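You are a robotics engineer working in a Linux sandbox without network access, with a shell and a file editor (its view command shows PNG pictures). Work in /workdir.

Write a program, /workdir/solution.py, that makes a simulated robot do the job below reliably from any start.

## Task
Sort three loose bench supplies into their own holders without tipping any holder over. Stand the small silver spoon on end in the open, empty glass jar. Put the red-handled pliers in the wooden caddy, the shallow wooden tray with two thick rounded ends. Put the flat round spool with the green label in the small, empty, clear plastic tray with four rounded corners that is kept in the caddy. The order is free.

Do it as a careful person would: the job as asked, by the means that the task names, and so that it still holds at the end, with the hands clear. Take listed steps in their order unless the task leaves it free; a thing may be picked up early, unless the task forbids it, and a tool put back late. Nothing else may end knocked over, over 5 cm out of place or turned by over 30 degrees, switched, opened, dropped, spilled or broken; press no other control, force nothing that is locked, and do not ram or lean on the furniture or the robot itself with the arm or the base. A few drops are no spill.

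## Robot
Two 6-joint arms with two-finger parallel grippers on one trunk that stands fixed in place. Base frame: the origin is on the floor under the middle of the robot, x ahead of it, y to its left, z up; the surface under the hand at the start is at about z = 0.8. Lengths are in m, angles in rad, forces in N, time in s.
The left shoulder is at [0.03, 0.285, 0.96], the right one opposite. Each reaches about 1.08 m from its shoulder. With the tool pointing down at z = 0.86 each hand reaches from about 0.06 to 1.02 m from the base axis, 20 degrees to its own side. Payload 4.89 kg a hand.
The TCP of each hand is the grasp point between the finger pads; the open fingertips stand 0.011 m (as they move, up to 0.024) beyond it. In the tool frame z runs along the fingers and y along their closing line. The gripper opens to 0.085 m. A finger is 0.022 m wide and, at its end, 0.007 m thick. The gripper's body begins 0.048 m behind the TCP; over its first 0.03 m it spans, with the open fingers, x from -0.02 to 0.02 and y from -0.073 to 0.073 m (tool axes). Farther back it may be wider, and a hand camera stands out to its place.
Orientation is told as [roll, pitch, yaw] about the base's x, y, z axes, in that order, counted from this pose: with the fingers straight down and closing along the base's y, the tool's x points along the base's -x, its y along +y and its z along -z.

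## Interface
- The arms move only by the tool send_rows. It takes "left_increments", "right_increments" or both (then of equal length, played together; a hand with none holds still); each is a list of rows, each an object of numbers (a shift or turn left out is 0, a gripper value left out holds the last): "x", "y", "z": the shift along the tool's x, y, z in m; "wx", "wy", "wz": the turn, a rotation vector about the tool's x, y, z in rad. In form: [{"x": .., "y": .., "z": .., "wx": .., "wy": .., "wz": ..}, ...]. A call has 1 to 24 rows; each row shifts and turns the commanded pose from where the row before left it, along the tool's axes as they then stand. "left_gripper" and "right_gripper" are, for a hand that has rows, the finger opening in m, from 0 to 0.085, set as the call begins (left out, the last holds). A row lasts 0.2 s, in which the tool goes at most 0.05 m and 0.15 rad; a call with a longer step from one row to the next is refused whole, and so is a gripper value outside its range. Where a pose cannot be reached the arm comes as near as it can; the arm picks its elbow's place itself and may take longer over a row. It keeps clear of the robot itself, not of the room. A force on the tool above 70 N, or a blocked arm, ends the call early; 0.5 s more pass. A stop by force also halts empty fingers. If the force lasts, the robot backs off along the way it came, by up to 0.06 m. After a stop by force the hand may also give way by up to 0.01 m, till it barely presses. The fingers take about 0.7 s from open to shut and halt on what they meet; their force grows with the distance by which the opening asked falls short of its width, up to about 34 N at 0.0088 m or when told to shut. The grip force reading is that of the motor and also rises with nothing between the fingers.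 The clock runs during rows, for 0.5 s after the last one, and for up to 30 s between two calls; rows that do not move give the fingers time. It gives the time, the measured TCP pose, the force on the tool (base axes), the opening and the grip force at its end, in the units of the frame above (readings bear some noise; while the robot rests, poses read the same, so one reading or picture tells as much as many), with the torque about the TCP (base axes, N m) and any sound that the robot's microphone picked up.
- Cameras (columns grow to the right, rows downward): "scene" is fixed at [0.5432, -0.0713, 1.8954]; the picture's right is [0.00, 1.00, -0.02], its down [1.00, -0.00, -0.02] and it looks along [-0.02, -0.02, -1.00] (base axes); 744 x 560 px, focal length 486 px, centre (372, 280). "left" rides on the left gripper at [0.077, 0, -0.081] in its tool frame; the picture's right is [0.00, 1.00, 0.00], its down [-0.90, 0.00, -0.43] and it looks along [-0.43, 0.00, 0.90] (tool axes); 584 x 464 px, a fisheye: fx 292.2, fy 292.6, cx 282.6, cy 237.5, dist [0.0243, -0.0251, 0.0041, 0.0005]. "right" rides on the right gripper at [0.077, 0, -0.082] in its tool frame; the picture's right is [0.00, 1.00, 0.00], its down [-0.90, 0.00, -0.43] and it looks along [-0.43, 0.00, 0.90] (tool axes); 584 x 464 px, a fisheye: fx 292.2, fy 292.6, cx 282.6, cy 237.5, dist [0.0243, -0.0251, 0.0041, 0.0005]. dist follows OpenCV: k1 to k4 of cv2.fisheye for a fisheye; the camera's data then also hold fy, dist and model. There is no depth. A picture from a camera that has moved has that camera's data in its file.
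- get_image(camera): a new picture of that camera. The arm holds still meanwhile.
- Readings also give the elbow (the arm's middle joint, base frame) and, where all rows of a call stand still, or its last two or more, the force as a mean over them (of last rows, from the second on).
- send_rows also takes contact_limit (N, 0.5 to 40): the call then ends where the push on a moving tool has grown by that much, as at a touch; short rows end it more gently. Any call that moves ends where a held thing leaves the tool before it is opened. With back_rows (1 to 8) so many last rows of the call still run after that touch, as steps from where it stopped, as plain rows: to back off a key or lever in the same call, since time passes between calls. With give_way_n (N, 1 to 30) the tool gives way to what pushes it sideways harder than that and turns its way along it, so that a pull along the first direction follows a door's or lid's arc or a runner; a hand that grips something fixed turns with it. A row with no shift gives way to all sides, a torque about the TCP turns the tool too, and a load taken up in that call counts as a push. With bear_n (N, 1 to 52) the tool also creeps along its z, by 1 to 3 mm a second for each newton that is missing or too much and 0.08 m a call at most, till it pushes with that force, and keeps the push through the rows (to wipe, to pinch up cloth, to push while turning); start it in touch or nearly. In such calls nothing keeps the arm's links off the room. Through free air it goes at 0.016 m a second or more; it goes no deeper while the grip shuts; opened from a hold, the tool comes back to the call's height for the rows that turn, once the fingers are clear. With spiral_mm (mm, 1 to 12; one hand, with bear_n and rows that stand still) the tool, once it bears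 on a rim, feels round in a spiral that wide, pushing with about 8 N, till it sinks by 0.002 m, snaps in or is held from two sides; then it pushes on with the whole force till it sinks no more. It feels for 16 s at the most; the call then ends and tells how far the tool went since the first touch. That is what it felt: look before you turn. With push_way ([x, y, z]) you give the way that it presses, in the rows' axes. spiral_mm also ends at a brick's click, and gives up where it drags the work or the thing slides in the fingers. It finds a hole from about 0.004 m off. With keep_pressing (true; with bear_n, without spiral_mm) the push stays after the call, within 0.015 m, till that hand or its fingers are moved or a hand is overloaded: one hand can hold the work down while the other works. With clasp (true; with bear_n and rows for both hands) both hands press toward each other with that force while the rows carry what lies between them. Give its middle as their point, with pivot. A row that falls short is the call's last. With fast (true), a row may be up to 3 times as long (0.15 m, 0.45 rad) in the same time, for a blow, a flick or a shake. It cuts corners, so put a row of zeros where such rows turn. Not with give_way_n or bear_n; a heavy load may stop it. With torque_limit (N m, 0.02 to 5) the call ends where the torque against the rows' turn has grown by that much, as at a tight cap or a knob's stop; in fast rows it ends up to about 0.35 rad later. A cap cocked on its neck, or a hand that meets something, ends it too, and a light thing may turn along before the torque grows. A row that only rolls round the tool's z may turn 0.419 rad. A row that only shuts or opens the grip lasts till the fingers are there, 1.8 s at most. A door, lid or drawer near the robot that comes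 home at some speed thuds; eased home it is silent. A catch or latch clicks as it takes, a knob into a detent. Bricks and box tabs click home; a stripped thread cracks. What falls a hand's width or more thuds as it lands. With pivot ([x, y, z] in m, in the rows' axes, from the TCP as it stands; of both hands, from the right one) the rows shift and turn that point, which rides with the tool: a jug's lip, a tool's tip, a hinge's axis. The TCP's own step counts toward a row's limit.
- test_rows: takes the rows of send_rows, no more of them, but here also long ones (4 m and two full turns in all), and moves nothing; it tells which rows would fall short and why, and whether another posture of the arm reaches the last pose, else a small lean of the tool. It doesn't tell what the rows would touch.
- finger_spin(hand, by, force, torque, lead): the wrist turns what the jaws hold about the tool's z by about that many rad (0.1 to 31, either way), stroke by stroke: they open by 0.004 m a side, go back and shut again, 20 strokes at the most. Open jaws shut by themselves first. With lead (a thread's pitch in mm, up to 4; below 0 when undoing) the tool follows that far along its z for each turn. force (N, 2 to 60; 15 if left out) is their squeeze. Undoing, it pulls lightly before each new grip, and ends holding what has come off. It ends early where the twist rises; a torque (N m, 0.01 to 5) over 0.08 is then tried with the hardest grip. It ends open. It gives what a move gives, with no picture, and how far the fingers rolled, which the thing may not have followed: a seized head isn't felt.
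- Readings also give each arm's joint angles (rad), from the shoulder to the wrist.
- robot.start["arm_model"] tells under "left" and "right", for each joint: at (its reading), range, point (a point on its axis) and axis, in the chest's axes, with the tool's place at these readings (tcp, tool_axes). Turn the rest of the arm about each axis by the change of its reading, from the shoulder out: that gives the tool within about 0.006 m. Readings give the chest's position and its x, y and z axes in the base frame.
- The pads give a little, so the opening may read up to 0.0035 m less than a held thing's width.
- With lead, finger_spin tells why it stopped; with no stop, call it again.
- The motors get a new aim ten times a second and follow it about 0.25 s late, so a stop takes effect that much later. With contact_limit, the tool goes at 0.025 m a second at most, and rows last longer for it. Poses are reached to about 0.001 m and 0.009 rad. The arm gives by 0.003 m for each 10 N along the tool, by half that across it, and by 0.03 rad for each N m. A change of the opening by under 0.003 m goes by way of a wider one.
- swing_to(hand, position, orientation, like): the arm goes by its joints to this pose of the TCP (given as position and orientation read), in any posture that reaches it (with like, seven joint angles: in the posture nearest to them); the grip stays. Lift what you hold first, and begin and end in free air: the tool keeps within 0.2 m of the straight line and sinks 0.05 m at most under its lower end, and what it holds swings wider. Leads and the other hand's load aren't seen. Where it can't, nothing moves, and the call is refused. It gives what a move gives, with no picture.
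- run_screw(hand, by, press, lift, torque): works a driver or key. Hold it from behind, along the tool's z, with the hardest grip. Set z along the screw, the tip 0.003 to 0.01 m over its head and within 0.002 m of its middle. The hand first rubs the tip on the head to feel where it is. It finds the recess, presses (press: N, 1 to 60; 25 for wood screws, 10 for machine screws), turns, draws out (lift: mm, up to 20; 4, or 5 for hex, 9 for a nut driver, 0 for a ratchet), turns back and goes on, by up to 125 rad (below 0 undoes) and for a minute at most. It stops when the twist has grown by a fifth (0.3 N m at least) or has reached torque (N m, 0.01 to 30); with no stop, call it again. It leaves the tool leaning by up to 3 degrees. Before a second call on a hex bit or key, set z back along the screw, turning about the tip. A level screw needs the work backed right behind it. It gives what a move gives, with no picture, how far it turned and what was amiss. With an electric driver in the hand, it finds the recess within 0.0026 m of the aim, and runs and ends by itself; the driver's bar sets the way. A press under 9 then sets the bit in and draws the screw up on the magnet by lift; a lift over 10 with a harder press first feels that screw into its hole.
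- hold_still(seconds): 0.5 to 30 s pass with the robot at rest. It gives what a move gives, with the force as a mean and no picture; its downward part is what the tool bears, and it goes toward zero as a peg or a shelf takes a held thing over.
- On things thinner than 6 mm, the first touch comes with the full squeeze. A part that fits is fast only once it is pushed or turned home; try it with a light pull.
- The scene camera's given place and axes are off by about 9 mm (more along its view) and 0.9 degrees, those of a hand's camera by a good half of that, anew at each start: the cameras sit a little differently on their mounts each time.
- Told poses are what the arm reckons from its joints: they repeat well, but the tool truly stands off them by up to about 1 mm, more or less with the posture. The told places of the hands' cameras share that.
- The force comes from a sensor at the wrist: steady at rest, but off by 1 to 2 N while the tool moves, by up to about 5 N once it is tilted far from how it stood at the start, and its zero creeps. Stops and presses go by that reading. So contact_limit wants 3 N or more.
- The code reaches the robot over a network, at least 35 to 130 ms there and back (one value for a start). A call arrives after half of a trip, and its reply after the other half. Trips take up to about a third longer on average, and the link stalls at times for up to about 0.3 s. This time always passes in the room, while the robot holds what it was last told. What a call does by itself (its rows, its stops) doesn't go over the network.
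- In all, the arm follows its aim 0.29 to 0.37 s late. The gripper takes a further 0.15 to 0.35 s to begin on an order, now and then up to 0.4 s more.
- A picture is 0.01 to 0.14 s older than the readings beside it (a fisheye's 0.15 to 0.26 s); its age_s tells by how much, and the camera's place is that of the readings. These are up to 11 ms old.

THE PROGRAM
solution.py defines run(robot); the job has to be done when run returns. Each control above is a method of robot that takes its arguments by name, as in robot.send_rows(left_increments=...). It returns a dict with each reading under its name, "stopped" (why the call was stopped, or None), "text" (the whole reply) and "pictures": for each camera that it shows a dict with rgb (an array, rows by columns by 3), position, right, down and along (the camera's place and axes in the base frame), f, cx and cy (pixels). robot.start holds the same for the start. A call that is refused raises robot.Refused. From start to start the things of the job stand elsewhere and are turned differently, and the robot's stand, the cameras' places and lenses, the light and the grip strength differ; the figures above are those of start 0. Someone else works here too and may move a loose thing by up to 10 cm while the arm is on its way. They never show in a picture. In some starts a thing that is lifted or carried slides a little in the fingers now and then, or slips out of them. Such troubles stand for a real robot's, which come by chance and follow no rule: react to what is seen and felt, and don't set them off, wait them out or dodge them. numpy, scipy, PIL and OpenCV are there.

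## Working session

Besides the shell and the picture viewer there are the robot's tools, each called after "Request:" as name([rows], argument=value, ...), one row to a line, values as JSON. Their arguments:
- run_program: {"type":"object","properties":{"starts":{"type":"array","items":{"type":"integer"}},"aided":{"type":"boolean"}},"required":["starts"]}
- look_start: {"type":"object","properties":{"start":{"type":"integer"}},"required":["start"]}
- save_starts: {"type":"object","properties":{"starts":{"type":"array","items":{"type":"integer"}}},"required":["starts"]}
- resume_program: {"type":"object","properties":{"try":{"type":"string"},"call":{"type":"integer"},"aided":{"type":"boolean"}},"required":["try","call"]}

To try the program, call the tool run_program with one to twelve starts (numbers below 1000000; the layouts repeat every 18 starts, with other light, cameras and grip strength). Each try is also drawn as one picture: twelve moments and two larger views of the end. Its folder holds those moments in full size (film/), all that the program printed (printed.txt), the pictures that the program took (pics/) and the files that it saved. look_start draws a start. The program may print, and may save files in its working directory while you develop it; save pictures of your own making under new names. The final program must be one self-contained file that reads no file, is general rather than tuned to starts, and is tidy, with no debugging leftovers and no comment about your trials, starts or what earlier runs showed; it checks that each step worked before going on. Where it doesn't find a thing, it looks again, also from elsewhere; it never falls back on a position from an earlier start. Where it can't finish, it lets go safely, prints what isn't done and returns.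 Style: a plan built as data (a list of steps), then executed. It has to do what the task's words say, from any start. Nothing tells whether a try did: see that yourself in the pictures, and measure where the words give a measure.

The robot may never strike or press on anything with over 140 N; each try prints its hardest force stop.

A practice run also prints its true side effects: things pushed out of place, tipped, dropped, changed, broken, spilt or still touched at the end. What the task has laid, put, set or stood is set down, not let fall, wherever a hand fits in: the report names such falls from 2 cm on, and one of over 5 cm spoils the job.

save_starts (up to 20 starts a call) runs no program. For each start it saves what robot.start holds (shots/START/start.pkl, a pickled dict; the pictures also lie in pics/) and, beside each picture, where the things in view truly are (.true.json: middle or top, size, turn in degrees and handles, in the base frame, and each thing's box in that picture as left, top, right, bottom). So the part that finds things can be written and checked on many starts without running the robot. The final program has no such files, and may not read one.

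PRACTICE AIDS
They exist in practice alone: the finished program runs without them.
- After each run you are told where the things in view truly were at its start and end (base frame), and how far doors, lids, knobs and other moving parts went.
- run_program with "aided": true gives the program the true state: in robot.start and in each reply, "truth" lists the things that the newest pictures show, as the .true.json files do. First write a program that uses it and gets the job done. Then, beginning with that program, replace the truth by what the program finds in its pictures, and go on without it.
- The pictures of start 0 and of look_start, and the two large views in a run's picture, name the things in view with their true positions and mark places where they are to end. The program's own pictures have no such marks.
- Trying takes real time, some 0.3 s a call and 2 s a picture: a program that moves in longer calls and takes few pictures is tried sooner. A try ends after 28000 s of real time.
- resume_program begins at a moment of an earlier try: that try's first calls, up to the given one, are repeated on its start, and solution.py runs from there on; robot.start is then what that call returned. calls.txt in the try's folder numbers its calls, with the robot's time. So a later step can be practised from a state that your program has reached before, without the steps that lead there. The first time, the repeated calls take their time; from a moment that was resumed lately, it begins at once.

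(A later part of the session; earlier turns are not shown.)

```bash
cd /workdir && cat src/80_work.py
```

```text
# ---------------------------------------------------------------- the work

# Camera places over the bench: x, y, z, and the camera's side and the pitch in degrees.
ROW = [(0.23, -0.14, 1.17, 180, 22), (0.29, -0.20, 1.17, 180, 20), (0.355, -0.14, 1.17, 180, 15),
       (0.42, -0.20, 1.17, 180, 10), (0.485, -0.14, 1.17, 180, 5), (0.55, -0.20, 1.17, 180, 0),
       (0.615, -0.14, 1.17, 180, 0), (0.68, -0.20, 1.16, 180, -5), (0.745, -0.13, 1.15, 180, -15),
       (0.80, -0.19, 1.12, 180, -20)]
TOUR = [(0.55, -0.28, 1.12, -90, 0), (0.36, -0.28, 1.14, -100, 10), *ROW, (0.72, -0.02, 1.12, 90, 0),
        (0.48, 0.0, 1.12, 90, -15), (0.50, 0.15, 1.12, 170, 15), (0.36, 0.13, 1.12, 180, -5)]
NEARBY_VIEWS = [(0.24, [(0, 0), (0.04, 0.06)]), (0.28, [(0.11, -0.07), (-0.09, -0.06), (-0.04, 0.12)])]
CADDY_VIEWS = np.array([(-0.09, -0.03, 0), (-0.035, 0.03, 0), (0.025, -0.03, 0), (0.08, 0.03, 0)])
PARKED = frame([0.45, 0.48, 1.25], tool_axes(rad(200)))
REGIONS = {BOARD: ((0.1, -0.6), (0.8, 0.1)), CLEANER: ((0.2, -0.6), (1.0, 0.1)), CADDY: ((0.15, -0.2), (0.85, 0.5))}
WORKTOP = ((0.13, -0.42), (1.2, 0.2))
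LOOKOUTS = {TRAY: (0.065, 0, 0.085), JAR: (0.035, 0.05, 0.15)}   # in the tool frame
SLIDES = {SPOOL: (0.003, 0.001, 0.003, 0.03, 0.06, 0), PLIERS: (0.004, 0.001, 0.003, 0.03, 0.06, 0.02),
          SPOON: (0.004, 0.001, 0.003, 0.03, 0.06, 0.02)}
SEAT_SEARCH = [(0, 0), (0, 0.0018), (0, -0.0018), (0.0025, 0), (-0.0025, 0), (0, 0)]     # in the tray's axes


def camera_at(position, side, pitch):
    axes = tool_axes(side, pitch)
    return frame(position - axes @ CAMERA[:3, 3], axes)


class Worker:
    """Does the steps of the plan with the right hand, and keeps what it has seen."""

    def __init__(self, robot):
        self.arm, self.idle = Arm(robot, "right"), Arm(robot, "left")
        self.mount = np.zeros(6)
        self.points = np.zeros((0, 3))      # on edges that belong to none of the things
        self.poses = {}
        self.lost = set()                   # things that are not where they were last seen
        self.placed = set()                 # things that have been let into their holders
        self.tried = []                     # poses of the hand at which it has taken or failed to lay a thing
        self.bare = []                      # places of the bench where something has lain
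        self.thing = self.grasp = None      # what the hand holds, and how
        self.sight = None                   # the pose in the tool frame in which it appears to the camera
        self.seen = []  #DEV

    # ------------------------------------------------------------ looking

    def missing(self, thing):
        return thing not in self.poses or thing in self.lost

    def look(self):
        picture = self.arm.picture()
        self.seen.append((self.arm.pose, self.arm.width))  #DEV
        dump("seen", dict(seen=self.seen, mount=self.mount))  #DEV
        dbg("  look", len(self.seen) - 1)  #DEV
        return View(picture, self.arm.width, self.mount)

    def tour(self):
        views = []
        for *position, side, pitch in TOUR:
            goal = camera_at(position, rad(side), rad(pitch))
            if self.poses and not views:
                self.travel(goal)
            else:
                self.go(goal)
            views.append(self.look())
        return views

    def look_down(self, spot, height):
        """A view from as nearly above a spot as the arm reaches."""
        inward = unit((self.arm.linkage.foot - spot) * [1, 1, 0])
        planner = self.planner()
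        for rise, pull in itertools.product((0, 0.04, 0.08), sorted(np.arange(-0.2, 0.4, 0.02), key=abs)):
            goal = camera_at([*(spot + pull * inward)[:2], BENCH + height + rise], np.arctan2(inward[1], inward[0]),
                             rad(15) - np.arctan2(pull, height))
            if planner.gap(goal, self.arm.width, self.grasp and self.grasp.pose) > 0.02:
                self.travel(goal)
                return self.look()
        raise Trouble("the camera cannot be brought over the place")

    def find(self, thing, views, low, high):
        """Search a region for a thing and note its pose; tells whether it was found."""
        options = candidates(thing, views, low, high)
        if thing in (SPOON, JAR):
            taken = [apply(self.poses[other], other.body[::9])[:, :2]
                     for other in (SPOOL, PLIERS) if other in self.poses]
            core = np.array([0.047 * (thing is SPOON), 0, 0])
            options = [(pose, rating) for pose, rating in options
                       if all(np.linalg.norm(body - apply(pose, core)[:2], axis=1).min() > 0.008 for body in taken)]
        if not self.missing(thing):
            pose, rating = settle(thing, views, self.poses[thing], 0.003)
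            options.append((pose, rating + (0.15 if pose[2, 3] > thing.rest + 0.003 else 0.04)))
        elif thing in self.lost and thing in GRASPS:
            covers = self.planner(thing).covers
            raised = [propped(thing, nearest(views, pose[:3, 3], 5), pose) for pose, _ in options[:3] if covers(pose)]
            dbg(" propped", [(round(float(r), 2), show(p)) for p, r in raised[:1]])  #DEV
            options += [(pose, rating - 0.04) for pose, rating in raised if pose[2, 3] > thing.rest + 0.003]
        options.sort(key=lambda option: -option[1])
        dbg(" find", thing.name, len(views), [(round(float(r), 2), show(p)) for p, r in options[:1]], [round(float(r), 2) for p, r in options], "moved", thing in self.poses and options and round(apart(thing, options[0][0], self.poses[thing]) * 1e3, 1))  #DEV
        if not options or options[0][1] < thing.least:
            return False
        first = thing not in self.poses
        self.poses[thing] = options[0][0]
        self.lost.discard(thing)
        if first and thing in (SPOOL, PLIERS, SPOON, JAR):
            self.bare.append(self.poses[thing][:3, 3])
            self.points = self.without(thing, self.points)
        return True

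    def surroundings(self, thing, reach):
        around = reach + abs(thing.body[:, :2]).max() + 0.02
        return self.poses[thing][:2, 3] - around, self.poses[thing][:2, 3] + around

    def find_near(self, thing, views):
        return self.find(thing, views, *self.surroundings(thing, 0.12))

    def searches(self, thing):
        """Views from more and more places, each time with the region that they cover."""
        if thing in self.poses:
            spot, views = self.poses[thing][:3, 3], []
            for height, offsets in NEARBY_VIEWS:
                views += [self.look_down(spot + [*offset, 0], height) for offset in offsets]
                yield views, *self.surroundings(thing, height - 0.1)
        region = REGIONS.get(thing, WORKTOP)
        yield self.tour(), *region
        yield [self.look_down(np.array([x, y, BENCH]), 0.22)
               for x in np.arange(0.28, 1.1, 0.13) for y in (-0.22, -0.06)], *region

    def hunt(self, thing):
        self.lost.add(thing)
        for search in self.searches(thing):
            if self.find(thing, *search) or thing is PLIERS and self.shut_pliers(*search):
                return
        raise DeadEnd(f"no {thing.name} in sight")

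    def shut_pliers(self, views, low, high):
        """Search a region for open pliers and pinch their handles together; tells whether there were any."""
        pose, rating = max((option for form in GAPING for option in candidates(form, views, low, high)),
                           key=lambda option: option[1])
        dbg(" gaping", round(rating, 2), show(pose))  #DEV
        if rating < GAPING[0].least:
            return False
        self.poses[PLIERS] = pose
        grasp = self.planner(PLIERS).reachable(list(shutting_grasps()))[0][1]
        self.travel(backed(pose @ grasp.pose, HOVER), grasp.opening)
        if self.lower(pose @ grasp.pose) > 0.0045:
            raise Trouble("the fingers met something over the open pliers")
        self.arm.grip(0)
        self.arm.grip(grasp.opening - 0.012)
        self.go(backed(self.arm.pose, HOVER), step=0.015)
        self.lost.discard(PLIERS)
        return True

    def without(self, thing, points):
        body = apply(self.poses[thing], thing.body[::5])
        beside = cKDTree(body[:, :2]).query(points[:, :2])[0] > 0.012
        return points[beside | (points[:, 2] > body[:, 2].max() + 0.015)]

    def fit_held(self, view, pose, spread):
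        cues = SPOON_RIM if self.thing is SPOON else self.thing.fine
        return refine(self.thing, [view], pose, spread, cues, 0.01)

    def see_taken(self, view):
        """Measure how the shutting fingers have shifted the thing, and note how it looks between them."""
        spread = [0.002 * (self.thing is not PLIERS), 0.002, 0, 0, 0, 0.04]
        pose = self.fit_held(view, view.tool @ inv(self.grasp.pose), spread)[0]
        dbg(" taken", show(self.grasp.pose @ inv(view.tool) @ pose))  #DEV
        self.grasp = self.grasp._replace(pose=inv(pose) @ view.tool)
        self.sight = inv(view.tool) @ self.fit_held(view, pose, SLIDES[self.thing])[0]

    def see_held(self, view):
        """Follow the thing if it has slid in the fingers; tells how far it has."""
        self.check_hold()
        expected, spread = view.tool @ self.sight, np.array(SLIDES[self.thing])
        unmoved = self.fit_held(view, expected, spread / 10)[1]
        pose, rating = max([self.fit_held(view, expected, spread),
                            self.fit_held(view, fit(self.thing.rough, [view], expected, 3 * spread)[0], spread / 2)],
                           key=lambda option: option[1])
        dbg(" held", self.thing.name, round(unmoved, 2), round(rating, 2), "change", show(inv(expected) @ pose))  #DEV
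        slid = apart(self.thing, pose, expected)
        if rating < max(unmoved + min(0.04 + 8 * slid, 0.2), 0.8 * self.thing.least):
            return 0.0
        self.sight = inv(view.tool) @ pose
        self.grasp = self.grasp._replace(pose=inv(pose) @ expected @ self.grasp.pose)
        return slid

    # ------------------------------------------------------------ moving

    def planner(self, thing=None):
        return Planner(self.arm.linkage, self.points, self.poses, thing or self.thing, self.tried)

    def go(self, *goals, **options):
        """Move, and make sure that nothing was met and nothing was lost."""
        stopped = self.arm.move(*goals, **options)
        self.check_hold()
        if stopped:
            raise Trouble("the hand met something on its way")

    def travel(self, goal, width=None):
        widest = max(width or 0, self.arm.width)
        corners = self.planner().route(self.arm.pose, goal, widest, self.grasp and self.grasp.pose)
        self.go(*corners, step=0.03 if self.thing else 0.04, width=width)

    def lower(self, goal):
        """Feel the way to a pose; tells how far short of it the hand was stopped."""
        way = goal[:3, 3] - self.arm.pose[:3, 3]
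        near = shifted(goal, -0.006 * unit(way))
        stopped = np.linalg.norm(way) > 0.01 and self.arm.move(near, step=0.005, touch=4)
        stopped = stopped or self.arm.move(goal, step=0.0015, touch=4)
        self.check_hold()
        return (goal[:3, 3] - self.arm.pose[:3, 3]) @ unit(way) if stopped else 0.0

    def check_hold(self):
        if self.thing and self.arm.width < 0.001:
            thing = self.thing
            self.put_note()
            self.lost.add(thing)
            self.arm.grip(0.02)
            raise Trouble(f"the {thing.name} slipped out of the fingers")

    def put_note(self):
        """Note that the thing is no longer held, but lies below the hand."""
        pose = self.arm.pose @ inv(self.grasp.pose)
        self.poses[self.thing] = frame([*pose[:2, 3], BENCH], turn(UP * yaw(pose) * (self.thing is not SPOOL)))
        self.thing = self.grasp = None

    def release(self, slack):
        self.arm.grip(self.arm.width + slack)
        self.leave()

    def leave(self):
        self.put_note()
        self.go(backed(self.arm.pose, HOVER), step=0.012)

    def over(self, pose, height):
        """The hand's pose that has the held thing, or else the fingertips, so high over a pose of that thing."""
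        return shifted(pose, UP * (height + max(0, tips_below(self.grasp.pose, self.arm.width)))) @ self.grasp.pose

    # ------------------------------------------------------------ steps

    def survey_bench(self):
        self.idle.move(PARKED)
        views = self.tour()
        self.mount = calibrate(views)
        for view in views:
            view.correct(self.mount)
        self.points = relief_points([view for view, place in zip(views, TOUR) if place in ROW])
        for thing in (BOARD, CLEANER, CADDY, SPOOL, PLIERS, SPOON, JAR):
            self.find(thing, views, *REGIONS.get(thing, WORKTOP))

    def survey_caddy(self):
        if self.missing(CADDY):
            self.hunt(CADDY)
        views = [self.look_down(spot, 0.25) for spot in apply(self.poses[CADDY], CADDY_VIEWS)]
        if not self.find_near(CADDY, views):
            self.hunt(CADDY)
            raise Trouble("the caddy was not where it had been")
        caddy = self.poses[CADDY]
        inner, outer = apply(inv(caddy), relief_points(views)), apply(inv(caddy), self.points)
        inner = inner[(abs(inner[:, :2]) < CADDY_INSIDE - 0.01).all(1) & (inner[:, 2] > 0.012) & (inner[:, 2] < 0.038)]
        inner = inner[cKDTree(inner).query(inner, k=14)[0][:, -1] < 0.005]
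        outer = outer[(abs(outer[:, :2]) > CADDY.body[:, :2].max(0) + 0.008).any(1)]
        self.points = apply(caddy, np.vstack([inner, outer, floor_marks(views, caddy)]))
        dump("map", dict(points=self.points, poses={t.name: p for t, p in self.poses.items()}))  #DEV
        if not self.find(TRAY, views, caddy[:2, 3] - 0.17, caddy[:2, 3] + 0.17):
            self.poses[TRAY] = frame([*caddy[:2, 3], TRAY.rest])
            self.lost.add(TRAY)

    def nudge(self, thing):
        """Push a thing that the fingers cannot take toward the open part of the bench."""
        start, end = self.planner(thing).push(np.mean(self.bare, 0))
        dbg(" push", show(start), show(end))  #DEV
        self.travel(backed(start, HOVER), 0)
        self.lost.add(thing)
        if self.lower(start) > 0.0045:
            raise Trouble(f"the fingers met something beside the {thing.name}")
        self.arm.move(end, step=0.004, touch=15)
        self.go(backed(self.arm.pose, HOVER), step=0.012)

    def approach(self, thing):
        """Bring the open hand over a thing and see it once more from there; gives the grasp."""
        for _ in range(4):
            if self.missing(thing):
                self.hunt(thing)
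            try:
                grasp, before = self.planner(thing).grasp(), self.poses[thing]
            except DeadEnd:
                self.nudge(thing)
                continue
            dbg(" grasp", thing.name, round(grasp.cost, 1), show(grasp.pose), grasp.opening, grasp.direct)  #DEV
            self.travel(backed(before @ grasp.pose, HOVER), grasp.opening)
            if not self.find_near(thing, [self.look()]):
                self.lost.add(thing)
            elif apart(thing, before, self.poses[thing]) < 0.012:
                self.poses[thing] = halfway(before, self.poses[thing])
                return grasp
        raise Trouble(f"could not keep the {thing.name} in sight")

    def take(self, thing):
        """Pick a thing up, after a last look before the fingers shut."""
        grasp = self.approach(thing)
        goal = self.poses[thing] @ grasp.pose
        fresh = not self.planner().repeats(goal)
        self.tried.append(goal)
        self.lost.add(thing)
        self.go(backed(goal, 0.05), step=0.015)
        if self.lower(goal) > 0.0045:
            raise Trouble(f"the fingers met something over the {thing.name}")
        pose, rating = settle(thing, [self.look()], self.poses[thing], 0.003)
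        dbg(" bottom", round(rating, 2), show(inv(self.poses[thing]) @ pose))  #DEV
        if rating < 0.6 * thing.least or apart(thing, pose, self.poses[thing]) > 0.011:
            raise Trouble(f"no {thing.name} between the fingers")
        across = goal[:3, 1] * (inv(goal) @ pose @ grasp.pose)[1, 3]
        self.poses[thing] = shifted(self.poses[thing], across)
        self.lower(shifted(goal, across - 0.002 * UP * (thing is SPOON)))
        self.arm.grip(0)
        shallow = (self.arm.pose - goal)[2, 3] > 0.0035
        dbg(" rise", round((self.arm.pose - goal)[2, 3], 4))  #DEV
        if shallow and fresh or not max(0.6 * grasp.width, grasp.width - 0.007) < self.arm.width < grasp.width + 0.006:
            self.arm.grip(grasp.opening)
            raise Trouble(f"the fingers did not shut well on the {thing.name}")
        self.lost.discard(thing)
        self.thing, self.grasp = thing, grasp._replace(pose=inv(self.poses[thing]) @ self.arm.pose)
        self.see_taken(self.look())
        self.go(backed(self.arm.pose, LIFT), step=0.012)
        self.see_held(self.look())

    def set_aside(self):
        """Lay what the hand holds on a bare spot of the bench."""
        if not self.thing:
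            return
        self.placed.discard(self.thing)
        pose = self.planner().spare_place(self.grasp.pose, self.arm.width, np.array(self.bare))[1]
        if pose is None:
            raise Trouble(f"there is no bare spot for the {self.thing.name}")
        dbg(" aside", show(pose))  #DEV
        self.travel(shifted(pose, 0.04 * UP) @ self.grasp.pose)
        self.see_held(self.look())
        self.lower(self.over(pose, -0.003))
        self.release(0.015)

    def fetch(self, thing, holder):
        """Get a thing into the hand in such a way that it can go into its holder."""
        self.placed.discard(thing)
        if self.thing is not thing:
            self.set_aside()
        if self.missing(CADDY) and holder is not JAR:
            self.survey_caddy()
        if self.missing(holder):
            self.hunt(holder)
        for _ in range(3):
            if not self.thing:
                self.take(thing)
            if self.grasp.direct and self.planner().place(self.grasp.pose, self.arm.width)[1] is not None:
                return
            self.set_aside()
        raise Trouble(f"no grasp of the {thing.name} suits the {holder.name}")

    def place(self):
        pose, way = self.planner().place(self.grasp.pose, self.arm.width)[1:]
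        if pose is None:
            raise Trouble(f"the {self.thing.name} cannot be put in as it is held")
        dbg(" place", show(pose))  #DEV
        return pose, way

    def carry(self, thing, holder):
        """Bring the thing to its holder, and make sure of the holder's place."""
        for _ in range(3):
            tool, before = self.place()[0] @ self.grasp.pose, self.poses[holder]
            axes = turn(np.cross(UP, tool[:3, 2]) * (holder is JAR)) @ tool[:3, :3]
            lowest, gap = frame(before[:3, 3] - axes @ LOOKOUTS[holder], axes), self.planner().gap
            lookouts = (shifted(lowest, rise * UP) for rise in np.arange(0, 0.15, 0.01))
            lookout = next((each for each in lookouts if gap(each, self.arm.width, self.grasp.pose) > 0.017), None)
            if lookout is None:
                view = self.look_down(before[:3, 3] + [0, 0.05, 0], 0.26)
            else:
                self.travel(lookout)
                view = self.look()
            self.see_held(view)
            if not self.find_near(holder, [view]):
                self.hunt(holder)
            elif np.linalg.norm((before - self.poses[holder])[:3, 3]) < 0.012:
                return
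        raise Trouble(f"could not keep the {holder.name} in sight while carrying the {thing.name}")

    def seat_spool(self, spool, tray):
        """Let the spool into the tray until the fingertips are at its rim, and let go."""
        pose = self.place()[0]
        self.placed.add(spool)
        self.travel(pose @ self.grasp.pose)
        rim = frame(self.poses[tray][:3, 3] + TRAY_HEIGHT * UP, pose[:3, :3])
        self.go(self.over(rim, 0.022), step=0.008)
        for aside in np.array(SEAT_SEARCH) @ self.poses[tray][:3, :2].T:
            self.go(self.over(shifted(rim, aside), 0.011), step=0.005, touch=4)
            view = self.look()
            self.see_held(view)
            self.check_under(tray, view)
            below = tips_below(self.grasp.pose, self.arm.width)
            if below > DEEPEST_HOLD:
                break
            aim = shifted(rim, aside * (below < -0.002))
            for height in (0.006, 0.003):
                self.go(self.over(aim, height), step=0.003, touch=4)
            short = self.lower(self.over(aim, 0.0005 + min(0, below)))
            self.see_held(self.look())
            held = inv(rim) @ self.arm.pose @ inv(self.grasp.pose)
            heights = apply(held, spool.outline[:90])[:, 2]
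            aligned = np.ptp(heights) < 0.003 and np.hypot(*held[:2, 3]) < 0.001
            dbg(" depth", np.round([below, heights.min(), heights.max(), short], 4), show(held))  #DEV
            if short < 0.002 and heights.max() < (DEEPEST_HOLD + 0.001 if aligned else -0.0012):
                if self.let_in():
                    return
                break
        self.go(shifted(self.arm.pose, 0.04 * UP), step=0.01)
        self.set_aside()
        raise Trouble("the spool does not get past the tray's rim")

    def let_in(self):
        """Open the fingers over the tray, but take the spool again if it stays on the rim; tells whether it is gone."""
        width = self.arm.width
        self.arm.grip(width + 0.0045)
        if not self.spool_in_tray([self.look()])[1]:
            self.arm.grip(width - 0.009)
            if self.arm.width > width - 0.004:
                return False
        self.leave()
        return True

    def spool_in_tray(self, views):
        """The spool's pose, and whether it lies on the tray's floor."""
        seat = frame(self.poses[TRAY][:3, 3] + 0.001 * UP)
        pose, rating = refine(SPOOL, views, seat, [0.003, 0.003, 0.003, 0.06, 0.06, 0])
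        off = (pose - seat)[:3, 3]
        dbg(" seated", round(rating, 2), show(inv(seat) @ pose))  #DEV
        seated = np.hypot(*off[:2]) < 0.007 and off[2] < 0.005 and pose[2, 2] > np.cos(rad(6))
        return pose, seated and rating > SPOOL.least

    def check_under(self, holder, view):
        rating = settle(holder, [view], self.poses[holder], 0.003)[1]
        dbg(" under", holder.name, round(rating, 2))  #DEV
        if rating < 0.14:
            self.lost.add(holder)
            raise Trouble(f"the {holder.name} is not under the hand")

    def hover(self, holder):
        """Come to the mouth of the holder; gives the pose in which the thing is to rest."""
        for _ in range(4):
            pose, way = self.place()
            self.travel(shifted(pose, way) @ self.grasp.pose)
            view = self.look()
            self.check_under(holder, view)
            if self.see_held(view) < 0.004:
                self.go(shifted(pose, way) @ self.grasp.pose, step=0.01)
                return pose
        raise Trouble(f"the fingers keep letting the {self.thing.name} slide")

    def lay_pliers(self, pliers, caddy):
        pose = self.hover(caddy)
        top = self.arm.pose
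        self.placed.add(pliers)
        if self.lower(self.over(pose, -0.008)) > 0.018:
            self.tried.append(self.arm.pose)
            self.go(top, step=0.015)
            raise Trouble("the pliers do not get down to the caddy's floor")
        self.release(0.01)

    def stand_spoon(self, spoon, jar):
        self.placed.add(spoon)
        pose = self.hover(jar)
        top = self.arm.pose
        if self.lower(shifted(pose, -0.004 * UP) @ self.grasp.pose) > 0.014:
            self.go(top, step=0.015)
            self.lost.add(jar)
            raise Trouble("the spoon does not get down to the jar's floor")
        self.release(0.012)
        self.poses[spoon] = pose

    def confirm(self, thing, pose, right):
        """Take note of what a check has found."""
        dbg(" check", thing.name, show(pose), right)  #DEV
        if not right:
            self.placed.discard(thing)
            self.lost.add(thing)
            raise Trouble(f"no {thing.name} seen in the holder")
        self.lost.discard(thing)
        self.poses[thing] = pose

    def views_of(self, thing, height, offsets=((0, 0), (-0.05, 0.04))):
        return [self.look_down(self.poses[thing][:3, 3] + [*offset, 0], height) for offset in offsets]

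    def check_spool(self, spool, tray):
        views = self.views_of(tray, 0.2)
        self.poses[tray] = settle(tray, views, self.poses[tray])[0]
        self.confirm(spool, *self.spool_in_tray(views))

    def check_pliers(self, pliers, caddy):
        pose = shifted(self.poses[pliers], UP * (CADDY_FLOOR - self.poses[pliers][2, 3]))
        pose, rating = refine(pliers, self.views_of(pliers, 0.24), pose, [0.005, 0.005, 0.002, 0.04, 0.04, 0.08])
        inside = (abs(apply(inv(self.poses[caddy]) @ pose, pliers.outline)[:, :2]) < CADDY_INSIDE + 0.006).all()
        dbg(" rating", round(rating, 2), show(inv(self.poses[caddy]) @ pose))  #DEV
        self.confirm(pliers, pose, rating > 0.7 * pliers.least and inside and pose[2, 3] < CADDY_FLOOR + 0.016)

    def check_spoon(self, spoon, jar):
        views = self.views_of(jar, 0.25, ((0, 0.07), (0, -0.05), (-0.08, 0.01)))
        stand, jar_rating = settle(jar, views, self.poses[jar], 0.003)
        poses = np.array([in_jar(stand[:3, 3], bearing, lean, 0.018)
                          for bearing in rad(np.arange(0, 360, 4)) for lean in rad(np.arange(12, 34, 3))])
        pose, rating = fit(SPOON_RIM, views, poses[rate(SPOON_RIM, views, poses).argmax()],
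                           [0.003, 0.002, 0.002, 0.2, 0.03, 0.03])
        dbg(" rating", round(rating, 2), "jar", round(jar_rating, 2))  #DEV
        self.confirm(spoon, pose, rating > 0.14 and jar_rating > 0.5 * jar.least)

    def regain(self):
        """Get the hand into free air after a step has failed."""
        if self.arm.pose[2, 3] < BENCH + 0.11:
            self.arm.move(backed(self.arm.pose, HOVER), step=0.012)

    def withdraw(self):
        self.set_aside()
        self.travel(MIDWAY)


def floor_marks(views, caddy):
    """Points, in the caddy's frame, on the flat things that differ in hue from its floor."""
    points = Grid(0.008 - CADDY_INSIDE, CADDY_INSIDE - 0.008, 0.002).at(CADDY_FLOOR - BENCH + 0.003)
    votes = 0
    for view in views:
        colours, clear = view.sample(apply(caddy, points), view.logs)
        warmth = blend(colours, 1, 0, -1)
        votes = votes + clear * np.where(warmth < 0.62 * np.median(warmth[clear]), 1, -1)
    return points[ndimage.binary_opening(votes > 0, np.ones((2, 2)))] - 0.003 * UP


# ---------------------------------------------------------------- the plan

Step = collections.namedtuple("Step", "text actions check things attempts")

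SORTING = [
    Step("put the spool in the clear tray",
         [Worker.fetch, Worker.carry, Worker.seat_spool], Worker.check_spool, (SPOOL, TRAY), 8),
    Step("put the pliers in the caddy",
         [Worker.fetch, Worker.lay_pliers], Worker.check_pliers, (PLIERS, CADDY), 8),
    Step("stand the spoon in the jar",
         [Worker.fetch, Worker.carry, Worker.stand_spoon], Worker.check_spoon, (SPOON, JAR), 8),
]
PLAN = [
    Step("survey the bench", [Worker.survey_bench], None, (), 2),
    Step("look into the caddy", [Worker.survey_caddy], None, (), 2),
    *SORTING,
    *SORTING,       # the second time, what is in its holder is only checked
    Step("take the hand away", [Worker.withdraw], None, (), 2),
]


def perform(worker, step, faults):
    """Go through a step's actions, from the first again if one fails; gives the last trouble, or None."""
    trouble = None
    for _ in range(step.attempts):
        try:
            for action in [] if (worker.placed - {worker.thing}).intersection(step.things) else step.actions:
                dbg("==", action.__name__, [t.name for t in step.things])  #DEV
                action(worker, *step.things)
            if step.check:
                step.check(worker, *step.things)
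            return None
        except faults as error:
            trouble = error
            print(f"{step.text}: {error}")
            dbg("!!", error)  #DEV
            with contextlib.suppress(*faults):
                worker.regain()
            if isinstance(error, DeadEnd):
                break
    with contextlib.suppress(*faults):
        worker.set_aside()
    return trouble


def run(robot):
    worker = Worker(robot)
    troubles = {step.text: perform(worker, step, (Trouble, robot.Refused)) for step in PLAN}
    for text, trouble in troubles.items():
        if trouble:
            print(f"Not done: {text} ({trouble}).")
```

```bash
cd /workdir && cat src/10_head.py src/20_arm.py src/40_map.py src/60_things.py; cat ed.py lg.sh /tmp/w.py /tmp/pl.py
```

```text
"""Sorts a spool, pliers and a spoon into their holders on a beading bench.

The right hand first carries its camera over the bench. From these views the program calibrates the camera,
maps what stands in the way, and finds each thing by fitting a model of its shape. PLAN, at the end of the file,
lists the steps. Each action is checked by sight or by touch, and a step that fails is begun again.
"""
import collections
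import contextlib
import dataclasses
import functools
import itertools

import cv2
import numpy as np
from scipy import ndimage
from scipy.optimize import least_squares
from scipy.spatial import cKDTree
from scipy.spatial.transform import Rotation

UP = np.array([0.0, 0.0, 1.0])
DOWN = np.diag([-1.0, 1.0, -1.0])       # tool axes at orientation [0, 0, 0]
BENCH = 0.8
OPEN = 0.085
rad = np.radians
inv = np.linalg.inv


class Trouble(Exception):
    """A step did not have the effect that it should have."""


class DeadEnd(Trouble):
    """Trying the step again at once would not help."""


def unit(v):
    return v / np.linalg.norm(v, axis=-1, keepdims=True)


def turn(vector):
    return Rotation.from_rotvec(vector).as_matrix()


def heading(angle):
    return np.array([np.cos(angle), np.sin(angle), 0.0])


def frame(position, axes=np.eye(3)):
    pose = np.eye(4)
    pose[:3, :3], pose[:3, 3] = axes, position
    return pose


def shifted(pose, offset):
    return frame(pose[:3, 3] + offset, pose[:3, :3])


def apply(pose, points):
    return points @ pose[:3, :3].T + pose[:3, 3]


def yaw(pose):
    return np.arctan2(pose[1, 0], pose[0, 0])


def halfway(first, second):
    change = inv(first) @ second
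    return first @ frame(change[:3, 3] / 2, turn(Rotation.from_matrix(change[:3, :3]).as_rotvec() / 2))


def tool_axes(camera_side, pitch=0.0, roll=0.0):
    """Fingers down with the camera toward a heading; a pitch above 0 points them to that side."""
    return turn(UP * (camera_side + np.pi)) @ turn([0, pitch, 0]) @ turn([roll, 0, 0]) @ DOWN


def camera_pose(picture):
    axes = np.stack([picture["right"], picture["down"], picture["along"]], 1)
    return frame(picture["position"], Rotation.from_matrix(axes).as_matrix())


def fingertip(width):
    """How far the fingertips stand beyond the TCP at this opening."""
    return np.sqrt(0.05715 ** 2 - (width / 2 - 0.0049) ** 2) - 0.0322


# ---------------------------------------------------------------- the arm

CAMERA = frame([0.0769, 0, -0.0815], turn([0, rad(-25.5), 0]) @ turn(UP * np.pi / 2))     # in the tool frame


class Linkage:
    """Closed-form kinematics of one arm, in its elbow-up posture."""

    RADIUS = 0.047
    OUTWARD = 0.25      # turned farther to the right, the shoulder's housing stands out over the bench

    def __init__(self, start, hand):
        model = start["arm_model"][hand]
        chest = np.array(start["chest position"])
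        point, axis = np.array(model["point"]) + chest, np.array(model["axis"])
        side = axis[1]

        def planar(v):
            return np.linalg.norm(v - side * (v @ side))

        wrist = point[5] + axis[5] * ((point[6] - point[5]) @ axis[5])
        self.foot = point[0]
        self.offset = (wrist - self.foot) @ side
        self.upper, self.fore = planar(point[3] - point[1]), planar(point[4] - point[3])
        self.knuckle = planar(wrist - point[4])
        self.tool = np.linalg.norm(np.array(model["tcp"]) + chest - wrist)
        self.twist_limit = model["range"][6][1] - 0.11

    def wrist(self, position, along):
        """The wrist's centre, the normal of the arm's plane and the axis of the last joint but one."""
        centre = position - self.tool * along
        x, y = (centre - self.foot)[:2]
        azimuth = np.arctan2(y, x) - np.arcsin(np.clip(self.offset / np.hypot(x, y), -1, 1))
        side = heading(azimuth + np.pi / 2)
        return centre, side, unit(np.cross(along, side))

    def twist(self, pose):
        out = self.wrist(pose[:3, 3], pose[:3, 2])[2]
        return np.arctan2(out @ pose[:3, 1], -out @ pose[:3, 0])

    def line(self, start, goal, step):
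        """Poses along a straight line of the TCP, on which the last joint turns evenly."""
        first, last = self.twist(start), self.twist(goal)

        def between(share):
            mixed = start + share * (goal - start)
            along, twist = unit(mixed[:3, 2]), first + share * (last - first)
            out = self.wrist(mixed[:3, 3], along)[2]
            x = -out * np.cos(twist) - np.cross(along, out) * np.sin(twist)
            return frame(mixed[:3, 3], np.stack([x, np.cross(along, x), along], 1))

        shares = np.linspace(0, 1, 60)
        samples = np.array([between(share) for share in shares])
        turns = Rotation.from_matrix((inv(samples[:-1]) @ samples[1:])[:, :3, :3]).magnitude()
        shifts = np.linalg.norm(np.diff(samples[:, :3, 3], axis=0), axis=1)
        rows = np.r_[0, np.cumsum(np.maximum(shifts / step, turns / min(0.12, 5 * step)))]
        return [between(share) for share in np.interp(np.linspace(0, rows[-1], 2 + int(rows[-1])), rows, shares)]

    def spheres(self, pose, leeway=0.0):
        """Centres of spheres that cover forearm and wrist at this tool pose; None if it is out of reach.

        With a leeway of 1 the arm may go right up to its limits.
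        """
        along = pose[:3, 2]
        centre, side, out = self.wrist(pose[:3, 3], along)
        inner = centre - self.knuckle * out
        end = inner - self.offset * side
        span = np.linalg.norm(end - self.foot)
        if leeway < max((0.2 - span) / 0.02, (span - self.upper - self.fore + 0.008) / 0.006,
                        (abs(along @ side - 0.05) - 0.9) / 0.03, (abs(self.twist(pose)) - self.twist_limit) / 0.09,
                        (side[0] - self.OUTWARD) / 0.03, (0.27 - np.hypot(*(centre - self.foot)[:2])) / 0.02):
            return None
        line = (end - self.foot) / span
        near = (span ** 2 + self.upper ** 2 - self.fore ** 2) / (2 * span)
        elbow = self.foot + line * near + np.cross(line, side) * np.sqrt(self.upper ** 2 - near ** 2)
        links = [(elbow, end), (end - 0.03 * side, inner), (inner - 0.02 * out, centre),
                 (centre - 0.02 * along, centre + 0.1 * along)]
        return np.vstack([np.linspace(a, b, 7) for a, b in links])


class Arm:
    """Moves one hand and keeps its latest readings."""

    def __init__(self, robot, hand):
        self.robot, self.hand = robot, hand
        self.linkage = Linkage(robot.start, hand)
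        self.offset = np.zeros(3)       # what the readings lack to agree with the camera's place
        self.read(robot.start)

    def read(self, reply):
        self.pose = frame(reply[self.hand + "_position"] + self.offset,
                          Rotation.from_euler("xyz", reply[self.hand + "_orientation"]).as_matrix() @ DOWN)
        self.width = reply[self.hand + "_width"]
        self.stopped = reply["stopped"]
        self.reply = reply  #DEV

    def send(self, rows, width=None, **options):
        options[self.hand + "_increments"] = rows
        if width is not None:
            options[self.hand + "_gripper"] = float(np.clip(width, 0, OPEN))
        self.read(self.robot.send_rows(**options))

    def move(self, *goals, step=0.04, width=None, touch=None):
        """Go through the goals on straight lines; tells whether the move was stopped, as by a touch."""
        poses = [self.pose]
        for goal in goals:
            poses += self.linkage.line(poses[-1], goal, step)[1:]
        changes = [inv(a) @ b for a, b in zip(poses, poses[1:])]
        rows = [dict(zip(("x", "y", "z", "wx", "wy", "wz"),
                         map(float, [*change[:3, 3], *Rotation.from_matrix(change[:3, :3]).as_rotvec()])))
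                for change in changes]
        options = {"contact_limit": touch} if touch else {}
        for first in range(0, len(rows), 24):
            self.send(rows[first:first + 24], width, **options)
            if self.stopped:
                break
        dbg("  move", self.hand[0], len(rows), "touch" if touch else "", np.round(self.pose[:3, 3], 4), "err", np.round((self.pose - poses[-1])[:3, 3] * 1e3, 1), np.round(Rotation.from_matrix((self.pose @ inv(poses[-1]))[:3, :3]).as_rotvec(), 3), "w", self.width, "F", self.reply[self.hand + "_contact_force"], "t", self.reply["clock"], (self.stopped or "")[:110], heard(self.reply))  #DEV
        return bool(self.stopped)

    def grip(self, width):
        self.send([{}], width)
        dbg("  grip", round(width, 4), "->", self.width, self.reply[self.hand + "_grip_force"], "F", self.reply[self.hand + "_contact_force"], "t", self.reply["clock"], self.stopped or "", heard(self.reply))  #DEV

    def picture(self):
        """A picture from the hand's camera, once the arm has come to rest."""
        self.read(self.robot.hold_still(seconds=0.5))
        reply = self.robot.get_image(camera=self.hand)
        note_truth(reply, self.pose)  #DEV
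        picture = reply["pictures"][self.hand]
        pose = camera_pose(picture) @ inv(CAMERA)
        self.offset += (pose - self.pose)[:3, 3]
        self.pose = pose
        return picture

# ---------------------------------------------------------------- what stands in the way

def edge_points(view, partners):
    """The places in the room of a view's edges, found by sweeping a level plane through them."""
    def logs(some):
        return cv2.GaussianBlur(np.log(some.rgb.astype(np.float32) + 20), (0, 0), 1.2)

    def window(a, b):
        return cv2.blur(cv2.transform(a * b, np.ones((1, 3))), (5, 5))

    def detail(image):
        fine = image - cv2.GaussianBlur(image, (0, 0), 1.5)
        return fine / np.sqrt(window(fine, fine) + 0.025 ** 2)[..., None]

    v, u = np.mgrid[:view.rgb.shape[0]:2, :view.rgb.shape[1]:2]
    rays = (view.rays(np.dstack([u, v])) @ view.axes.T).astype(np.float32)
    usable = (cv2.erode(view.clear[::2, ::2], np.ones((5, 5))) > 0) & (rays[..., 2] < -0.5)
    rays /= np.minimum(rays[..., 2:], -0.1)
    own = logs(view)[::2, ::2]
    slope = np.sqrt(sum((cv2.Sobel(own, -1, dx, 1 - dx) ** 2).sum(2) for dx in (0, 1)))
    usable &= slope > 0.75 * cv2.dilate(slope, np.ones((5, 5)))
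    own, images = detail(own), [logs(partner) for partner in partners]
    levels = BENCH + np.arange(-0.02, 0.2, 0.004)
    scores = []
    for z in levels:
        samples = [partner.sample(view.origin + rays * (z - view.origin[2]), image)
                   for partner, image in zip(partners, images)]
        scores.append(np.sort([(window(own, detail(seen)) * clear)[usable] for seen, clear in samples], 0)[-2])
    scores = np.array(scores)
    level, best = scores.argmax(0), scores.max(0)
    rival = np.where(abs(np.arange(len(levels))[:, None] - level) > 3, scores, -1).max(0)
    sure = (best > 0.5) & (best > rival + 0.15) & (level > 0) & (level < len(levels) - 1)
    return view.origin + rays[usable][sure] * (levels[level[sure], None] - view.origin[2])


def relief_points(row):
    """Points on what stands on the bench, each confirmed from another view of the row."""
    clouds = [edge_points(view, [row[j] for j in sorted(range(len(row)), key=lambda j: abs(j - i))[1:4]])
              for i, view in enumerate(row)]
    kept = []
    for i, cloud in enumerate(clouds):
        others = cKDTree(np.vstack(clouds[:i] + clouds[i + 1:]))
        kept.append(cloud[others.query(cloud, k=3)[0][:, -1] < 0.008])
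    return np.vstack(kept)



ROOM = Grid((0.0, -0.7), (1.3, 0.6), 0.002)


def height_map(points):
    heights = np.zeros(ROOM.shape, np.float32)
    np.maximum.at(heights, ROOM.cells(points), points[:, 2])
    return heights


def solid_relief(points):
    """Heights over the bench, with the gaps between the edges of tall things filled."""
    heights = height_map(points[points[:, 2] > BENCH + 0.006])
    closed = cv2.morphologyEx(heights, cv2.MORPH_CLOSE, cv2.getStructuringElement(cv2.MORPH_ELLIPSE, (21, 21)))
    return np.where(closed > BENCH + 0.03, closed, heights)


class Space:
    """Distances to the columns of a height map."""

    TOPS = np.float32(BENCH + np.r_[0.01:0.0599:0.005, 0.06:0.21:0.01])

    def __init__(self, heights):
        self.gaps = ROOM.cell * np.dstack([
            np.minimum(cv2.distanceTransform(np.uint8(heights <= below + 1e-4), cv2.DIST_L2, 5), 500)
            for below in (BENCH, *self.TOPS[:-1])])

    def clearance(self, points):
        above = np.maximum(np.float32(points[..., 2:]) - self.TOPS, 0)
        return np.sqrt((self.gaps[ROOM.cells(points)] ** 2 + above ** 2).min(-1))

    def floor_clearance(self, points):
        return self.gaps[..., 0][ROOM.cells(points)]

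# ---------------------------------------------------------------- the things (lengths in mm)
# A thing's frame lies in the surface that it rests on; x runs toward the bowl or the jaws.

@dataclasses.dataclass(eq=False, repr=False)
class Thing:
    name: str
    rough: list         # cues that answer from some way off
    fine: list
    least: float        # the rating from which it counts as found
    prisms: list        # its body, as outlines with heights
    turns: np.ndarray   # the headings to try
    cell: float = 0.002
    rest: float = BENCH

    def body(self):
        """Points all over its top."""
        clouds = []
        for outline, height in self.prisms:
            corners = np.int32(np.round(outline))[:, :2]
            low = corners.min(0)
            area = cv2.fillPoly(np.zeros(corners.max(0) - low + 1, np.uint8), [(corners - low)[:, ::-1]], 1)
            clouds.append(np.c_[low + np.argwhere(area), np.full(area.sum(), height)])
        return np.vstack(clouds) / 1000

    def outline(self):
        """Points round its top and its bottom."""
        return np.vstack([trace([*outline, outline[0]], 90)[0] * [1, 1, 0] + z * UP
                          for outline, height in self.prisms for z in (0, height)]) / 1000


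def rounded_box(x, y, radius, z):
    corners = [np.array([sx * (x - radius), sy * (y - radius), 0]) for sx, sy in ((1, 1), (-1, 1), (-1, -1), (1, -1))]
    path = [corner + p for k, corner in enumerate(corners) for p in circle(radius, z)[28 * k:28 * k + 29]]
    return path + path[:1]


def box(x0, x1, y0, y1, z=0):
    return [(x0, y0, z), (x1, y0, z), (x1, y1, z), (x0, y1, z)]


def both(path):
    return path, mirrored(path)


BOWL = [(47.5 + 23.5 * np.cos(a), 14.2 * np.sin(a) * (1 - 0.08 * np.cos(a)), 10.5) for a in np.linspace(-2.8, 2.8, 40)]
STEM = [(-67, 0, 2), (-45, 0, 3), (0, 0, 11), (19, 0, 13)]
GRIP = [(-82, 14.5, 9), (-45, 14.5, 9), (-20, 12.5, 9), (0, 9.5, 9), (10, 7, 9), (17, 7.5, 9), (18, 19, 9),
        (10, 22.5, 9), (-15, 24.7, 9), (-45, 26.5, 9), (-82, 25.5, 9), (-82, 14.5, 9)]
FLANK = [*GRIP[6:10], (-87, 26, 9)]
JAWS = [(30, -13, 8), (35, -12, 8), (70, -12, 8), (87, -6, 8), (87, 6, 8), (70, 12, 8), (35, 12, 8), (30, 13, 8)]
HINGE = np.array([49, 0, 0])
HOLLOW = [(47.5 + 14 * np.cos(a), 7 * np.sin(a), 8) for a in np.linspace(0, 2 * np.pi, 20)]
HALO = [(-80, 0, 0), (-76, -14, 0), (10, -14, 0), (28, -24, 0), (60, -25, 0), (82, -10, 0), (82, 0, 0)]
NECK = [(-68, -4.2, 2), (-45, -4, 3), (0, -2.4, 11), (19, -2, 13)]

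CADDY_CUES = [c for s in (1, -1) for c in
              cue(yellower, 5, [(185 * s, -110 * s, 30), (185 * s, 110 * s, 30)], 14)
              + cue(yellower, 4, [(115 * s, 115 * s, 35), (-115 * s, 115 * s, 35)], 14)
              + crossed(edge, 3, [(121 * s, -95 * s, 30), (121 * s, 95 * s, 30)], 14, 0.6)
              + crossed(edge, 2.5, [(115 * s, 105 * s, 35), (-115 * s, 105 * s, 35)], 14)]
CADDY_FLOOR, CADDY_INSIDE = BENCH + 0.005, np.array([0.121, 0.105])
JAR_FLOOR, JAR_HEIGHT = 0.004, 0.078
TRAY_HEIGHT = 0.013


def hinged(path, gape):
    """A path on the pliers when their handles stand so far apart."""
    return [HINGE + turn(UP * gape / 2 * np.sign(y * x)) @ [x, y, z] for x, y, z in np.array(path) - HINGE]


def pliers(gape):
    grips, jaws = both(hinged(GRIP, gape)), hinged(JAWS, gape)
    flanks = both(hinged(FLANK, gape))
    return Thing(
        "pliers",
        rough=[c for side in grips for c in cue(redder, 4, side, 24)] + crossed(edge, 3, jaws, 14),
        fine=[c for side in grips for c in cue(redder, 2, side, 40)] + crossed(edge, 2, jaws, 30),
        least=0.3 if gape else 0.33, prisms=[(flanks[0] + flanks[1] + jaws, 17)], turns=rad(np.arange(0, 360, 5)))


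SPOOL = Thing(
    "spool",
    rough=cue(greener, 6, circle(31, 12), 24) + cue(greener, 5, circle(9, 12)[::-1], 8, 0.4),
    fine=crossed(light, 3, circle(28.3, 12), 28, along=1) + cue(greener, 2, circle(32, 12), 28, 0.7),
    least=0.2, prisms=[(circle(32.5, 0), 12)], turns=np.zeros(1))
PLIERS = pliers(0)
GAPING = [pliers(gape) for gape in rad(np.arange(6, 31, 4))]
SPOON_RIM = (crossed(edge, 1.3, BOWL, 40, 2) + crossed(stripe, 5.5, STEM, 24, 0.4)
             + [c for side in both(NECK) for c in crossed(edge, 1.2, side, 16, 0.3)])
SPOON = Thing(
    "spoon",
    rough=crossed(edge, 2, BOWL, 24, 2) + crossed(stripe, 6, STEM, 16, 0.7)
    + crossed(busy, 3, HOLLOW, 8, 0.5, 1) + crossed(busy, 3, HALO + mirrored(HALO), 24, -0.6, 1),
    fine=SPOON_RIM + cue(other_hue, 8, BOWL, 16, -0.4)
    + crossed(busy, 3, HOLLOW, 16, 0.5, 1) + crossed(busy, 2.5, HALO + mirrored(HALO), 40, -0.6, 1),
    least=0.26, prisms=[(NECK + BOWL + mirrored(NECK), 13)], turns=rad(np.arange(0, 360, 5)), cell=0.0018)
JAR = Thing(
    "jar",
    rough=crossed(faint_stripe, 3, circle(23.7, 62), 24)
    + cue(tinted, 3, circle(29.5, 6), 24, 0.5) + cue(tinted, 3, circle(29.5, 48), 24, 0.5),
    fine=crossed(faint_stripe, 2.5, circle(23.7, 62), 48)
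    + cue(tinted, 2, circle(29.5, 6), 36, 0.5) + cue(tinted, 2, circle(29.5, 48), 36, 0.5),
    least=0.19, prisms=[(circle(31, 0), 60), (circle(25, 0) + circle(19, 0), 78)], turns=np.zeros(1), cell=0.0015)
TRAY = Thing(
    "tray",
    rough=crossed(light, 3, rounded_box(35.3, 34.3, 11, 13), 48),
    fine=crossed(light, 2, rounded_box(35.3, 34.3, 11, 13), 80),
    least=0.09, prisms=[(rounded_box(36.5, 35.5, 12, 0), 13)], turns=rad(np.arange(0, 180, 4)),
    cell=0.001, rest=CADDY_FLOOR)
CADDY = Thing(
    "caddy", rough=CADDY_CUES, fine=CADDY_CUES, least=0.3, turns=rad(np.arange(0, 180, 2)), cell=0.003,
    prisms=[(box(*side * np.array(extent)), top) for side in (1, -1) for *extent, top in
            ((-121, 121, 105, 115, 35), (121, 185, -120, 120, 45), (128, 178, -120, 120, 56))])
BOARD_TOP, BOARD_END = box(-130, 0, -15.5, 15.5, 140), [(0, -12, 140), (0, 12, 140)]
BOARD_CUES = (cue(yellower, 4, BOARD_TOP, 40) + cue(yellower, 6, BOARD_END, 6, 0.5)
              + crossed(edge, 3, BOARD_TOP, 40) + crossed(edge, 3, BOARD_END, 6, 0.5))
BOARD = Thing("backboard", rough=BOARD_CUES, fine=BOARD_CUES, least=0.25, turns=rad(np.arange(70, 111, 2)), cell=0.003,
              prisms=[(box(-600, 2, -18, 18), 140)])
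CLEANER_CUES = cue(redder, 5, circle(74, 118)[::-1], 48)
CLEANER = Thing("cleaner", rough=CLEANER_CUES, fine=CLEANER_CUES, least=0.14, turns=np.zeros(1), cell=0.003,
                prisms=[(circle(80, 0), 120)])


def nearest(views, position, count):
    """The views that show a place best."""
    around = position + np.array([circle(0.035, 0.01)[::14]])
    shares = [(view.sample(around)[1] * view.worth(around)).mean() for view in views]
    return [views[k] for k in np.argsort(shares)[::-1][:count] if shares[k] > 0 or max(shares) == 0]


def refine(thing, views, pose, spread, cues=None, loyalty=0.002):
    """The pose near a given one that fits best, and its rating; a round thing keeps its heading."""
    spread, start = np.array(spread), pose
    if len(thing.turns) == 1:
        spread[5] = 0
    if spread[:3].max() > 0.0025 and not cues:
        pose = fit(thing.rough, views, pose, spread, 5)[0]
        spread = np.minimum(spread, [0.002, 0.002, 0.003, 0.05, 0.05, 0.04])
    if thing is not SPOOL:
        return fit(cues or thing.fine, views, pose, spread, loyalty=loyalty)
    pose = fit(thing.fine[-1:], views, pose, spread, 5)[0]
    spins = np.array([pose @ frame(0, turn(UP * angle)) for angle in np.arange(12) * np.pi / 168])
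    pose = spins[rate(thing.fine, views, spins).argmax()]
    pose, rating = fit(thing.fine, views, pose, spread / 2 + [0, 0, 0, 0, 0, 0.02])
    return pose @ frame(0, turn(-UP * yaw(inv(start) @ pose))), rating


def settle(thing, views, pose, shift=0.002):
    """The same for a thing that lies level."""
    return refine(thing, nearest(views, pose[:3, 3], 4), pose, [shift, shift, 0, 0, 0, 0.04])


def propped(thing, views, pose):
    """The same for a thing that may lie on top of others."""
    pose = fit(thing.rough, views, shifted(pose, 0.012 * UP), [0.006, 0.006, 0.012, 0.25, 0.12, 0.06], 8)[0]
    return refine(thing, views, pose, [0.002, 0.002, 0.003, 0.08, 0.04, 0.03])


def candidates(thing, views, low, high):
    """Poses in a region that a thing may have, with their ratings."""
    poses = scan(thing.rough, views, Grid(low, high, thing.cell), thing.rest, thing.turns, 7 if thing is SPOON else 4)
    return [settle(thing, views, pose) for pose in poses]


def apart(thing, first, second):
    """How far any part of a thing lies from itself in two poses."""
    return np.linalg.norm(apply(first - second, thing.outline), axis=1).max()
def sub(f,a,b):
    f='/workdir/src/'+f; s=open(f).read(); assert s.count(a)==1,(f,s.count(a),a); open(f,'w').write(s.replace(a,b))
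def between(f,a,b,new):
    f='/workdir/src/'+f; s=open(f).read(); i=s.index(a); j=s.index(b,i) if b else len(s); open(f,'w').write(s[:i]+new+s[j:])
#!/bin/bash
# condensed log: lg.sh RUN [pattern]
grep -v "^  look" runs/$1/log.txt | grep -v "^  move . [0-9]*  \[.*t [0-9.]*  *$" | grep -v "^  move .* touch .*t [0-9.]*  *$" | sed -e 's/ err \[\([^]]*\)\] \[[^]]*\]/ err [\1]/' -e 's/stopped in row \([0-9]*\) (right hand): the force on the tool changed.*/TOUCH/' -e 's/stopped in row \([0-9]*\) (right hand): the held thing left.*/LEFT row \1/' -e 's/  */ /g' -e "s/\[ /[/g" -e 's/ \]/]/g' -e 's/-0\. /0 /g' -e 's/\([0-9]\)\. /\1 /g' | grep -- "${2:-.}" | cut -c1-150
import sys; sys.path.insert(0,'/workdir')
from dev3 import *
from sol_dev import *
import sol_dev
sol_dev.dbg=lambda *a:None
TH={t.name:t for t in (BOARD,CLEANER,CADDY,SPOOL,PLIERS,SPOON,JAR,TRAY)}
def runworld(run,s):
    d=pickle.load(open(f'/workdir/runs/{run}/map.pkl','rb'))
    P={TH[n]:p for n,p in d['poses'].items()}
    P[TRAY]=frame(P[CADDY][:3,3]+[0.052,-0.088,0.005],P[CADDY][:3,:3])
    return P,d['points'],Linkage(pickle.load(open(f'/workdir/shots/{s%18}/start.pkl','rb')),'right')
from w import *
runs={}
for r in sorted(glob.glob('/workdir/runs/01[126]_*')):
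    r=r.split('/')[-1]; runs[int(r.split('start')[1])%18]=r
g=GRASPS[SPOON][0]
for s,run in sorted(runs.items()):
    P,R,L=runworld(run,s); P.pop(SPOOL); P.pop(PLIERS)
    if JAR not in P: continue
    pl=Planner(L,R,P,SPOON); out=[]
    for dp in (0,-4,4):
        grasp=frame(g.pose[:3,3],turn([0,rad(dp),0])@g.pose[:3,:3])
        c,pose,way=pl.place(grasp,0.007)
        n=sum(pl.approach_cost(p@grasp,0.013,w)<BLOCKED for _,p,w in pl.spoon_places()) if dp==0 else ''
        if pose is None: out.append('BLOCKED'); continue
        t=pose@grasp; sp=L.spheres(t); pts=apply(t,hand_points(0.013))
        out.append('%.1f %s [arm %d floor %d hand %d]'%(c,n,1e3*(pl.space.clearance(sp).min()-0.057),1e3*(sp[:,2].min()-0.937),1e3*pl.space.clearance(pts).min()))
    print(s,np.round(P[JAR][:2,3],2),' | '.join(out),flush=True)
```

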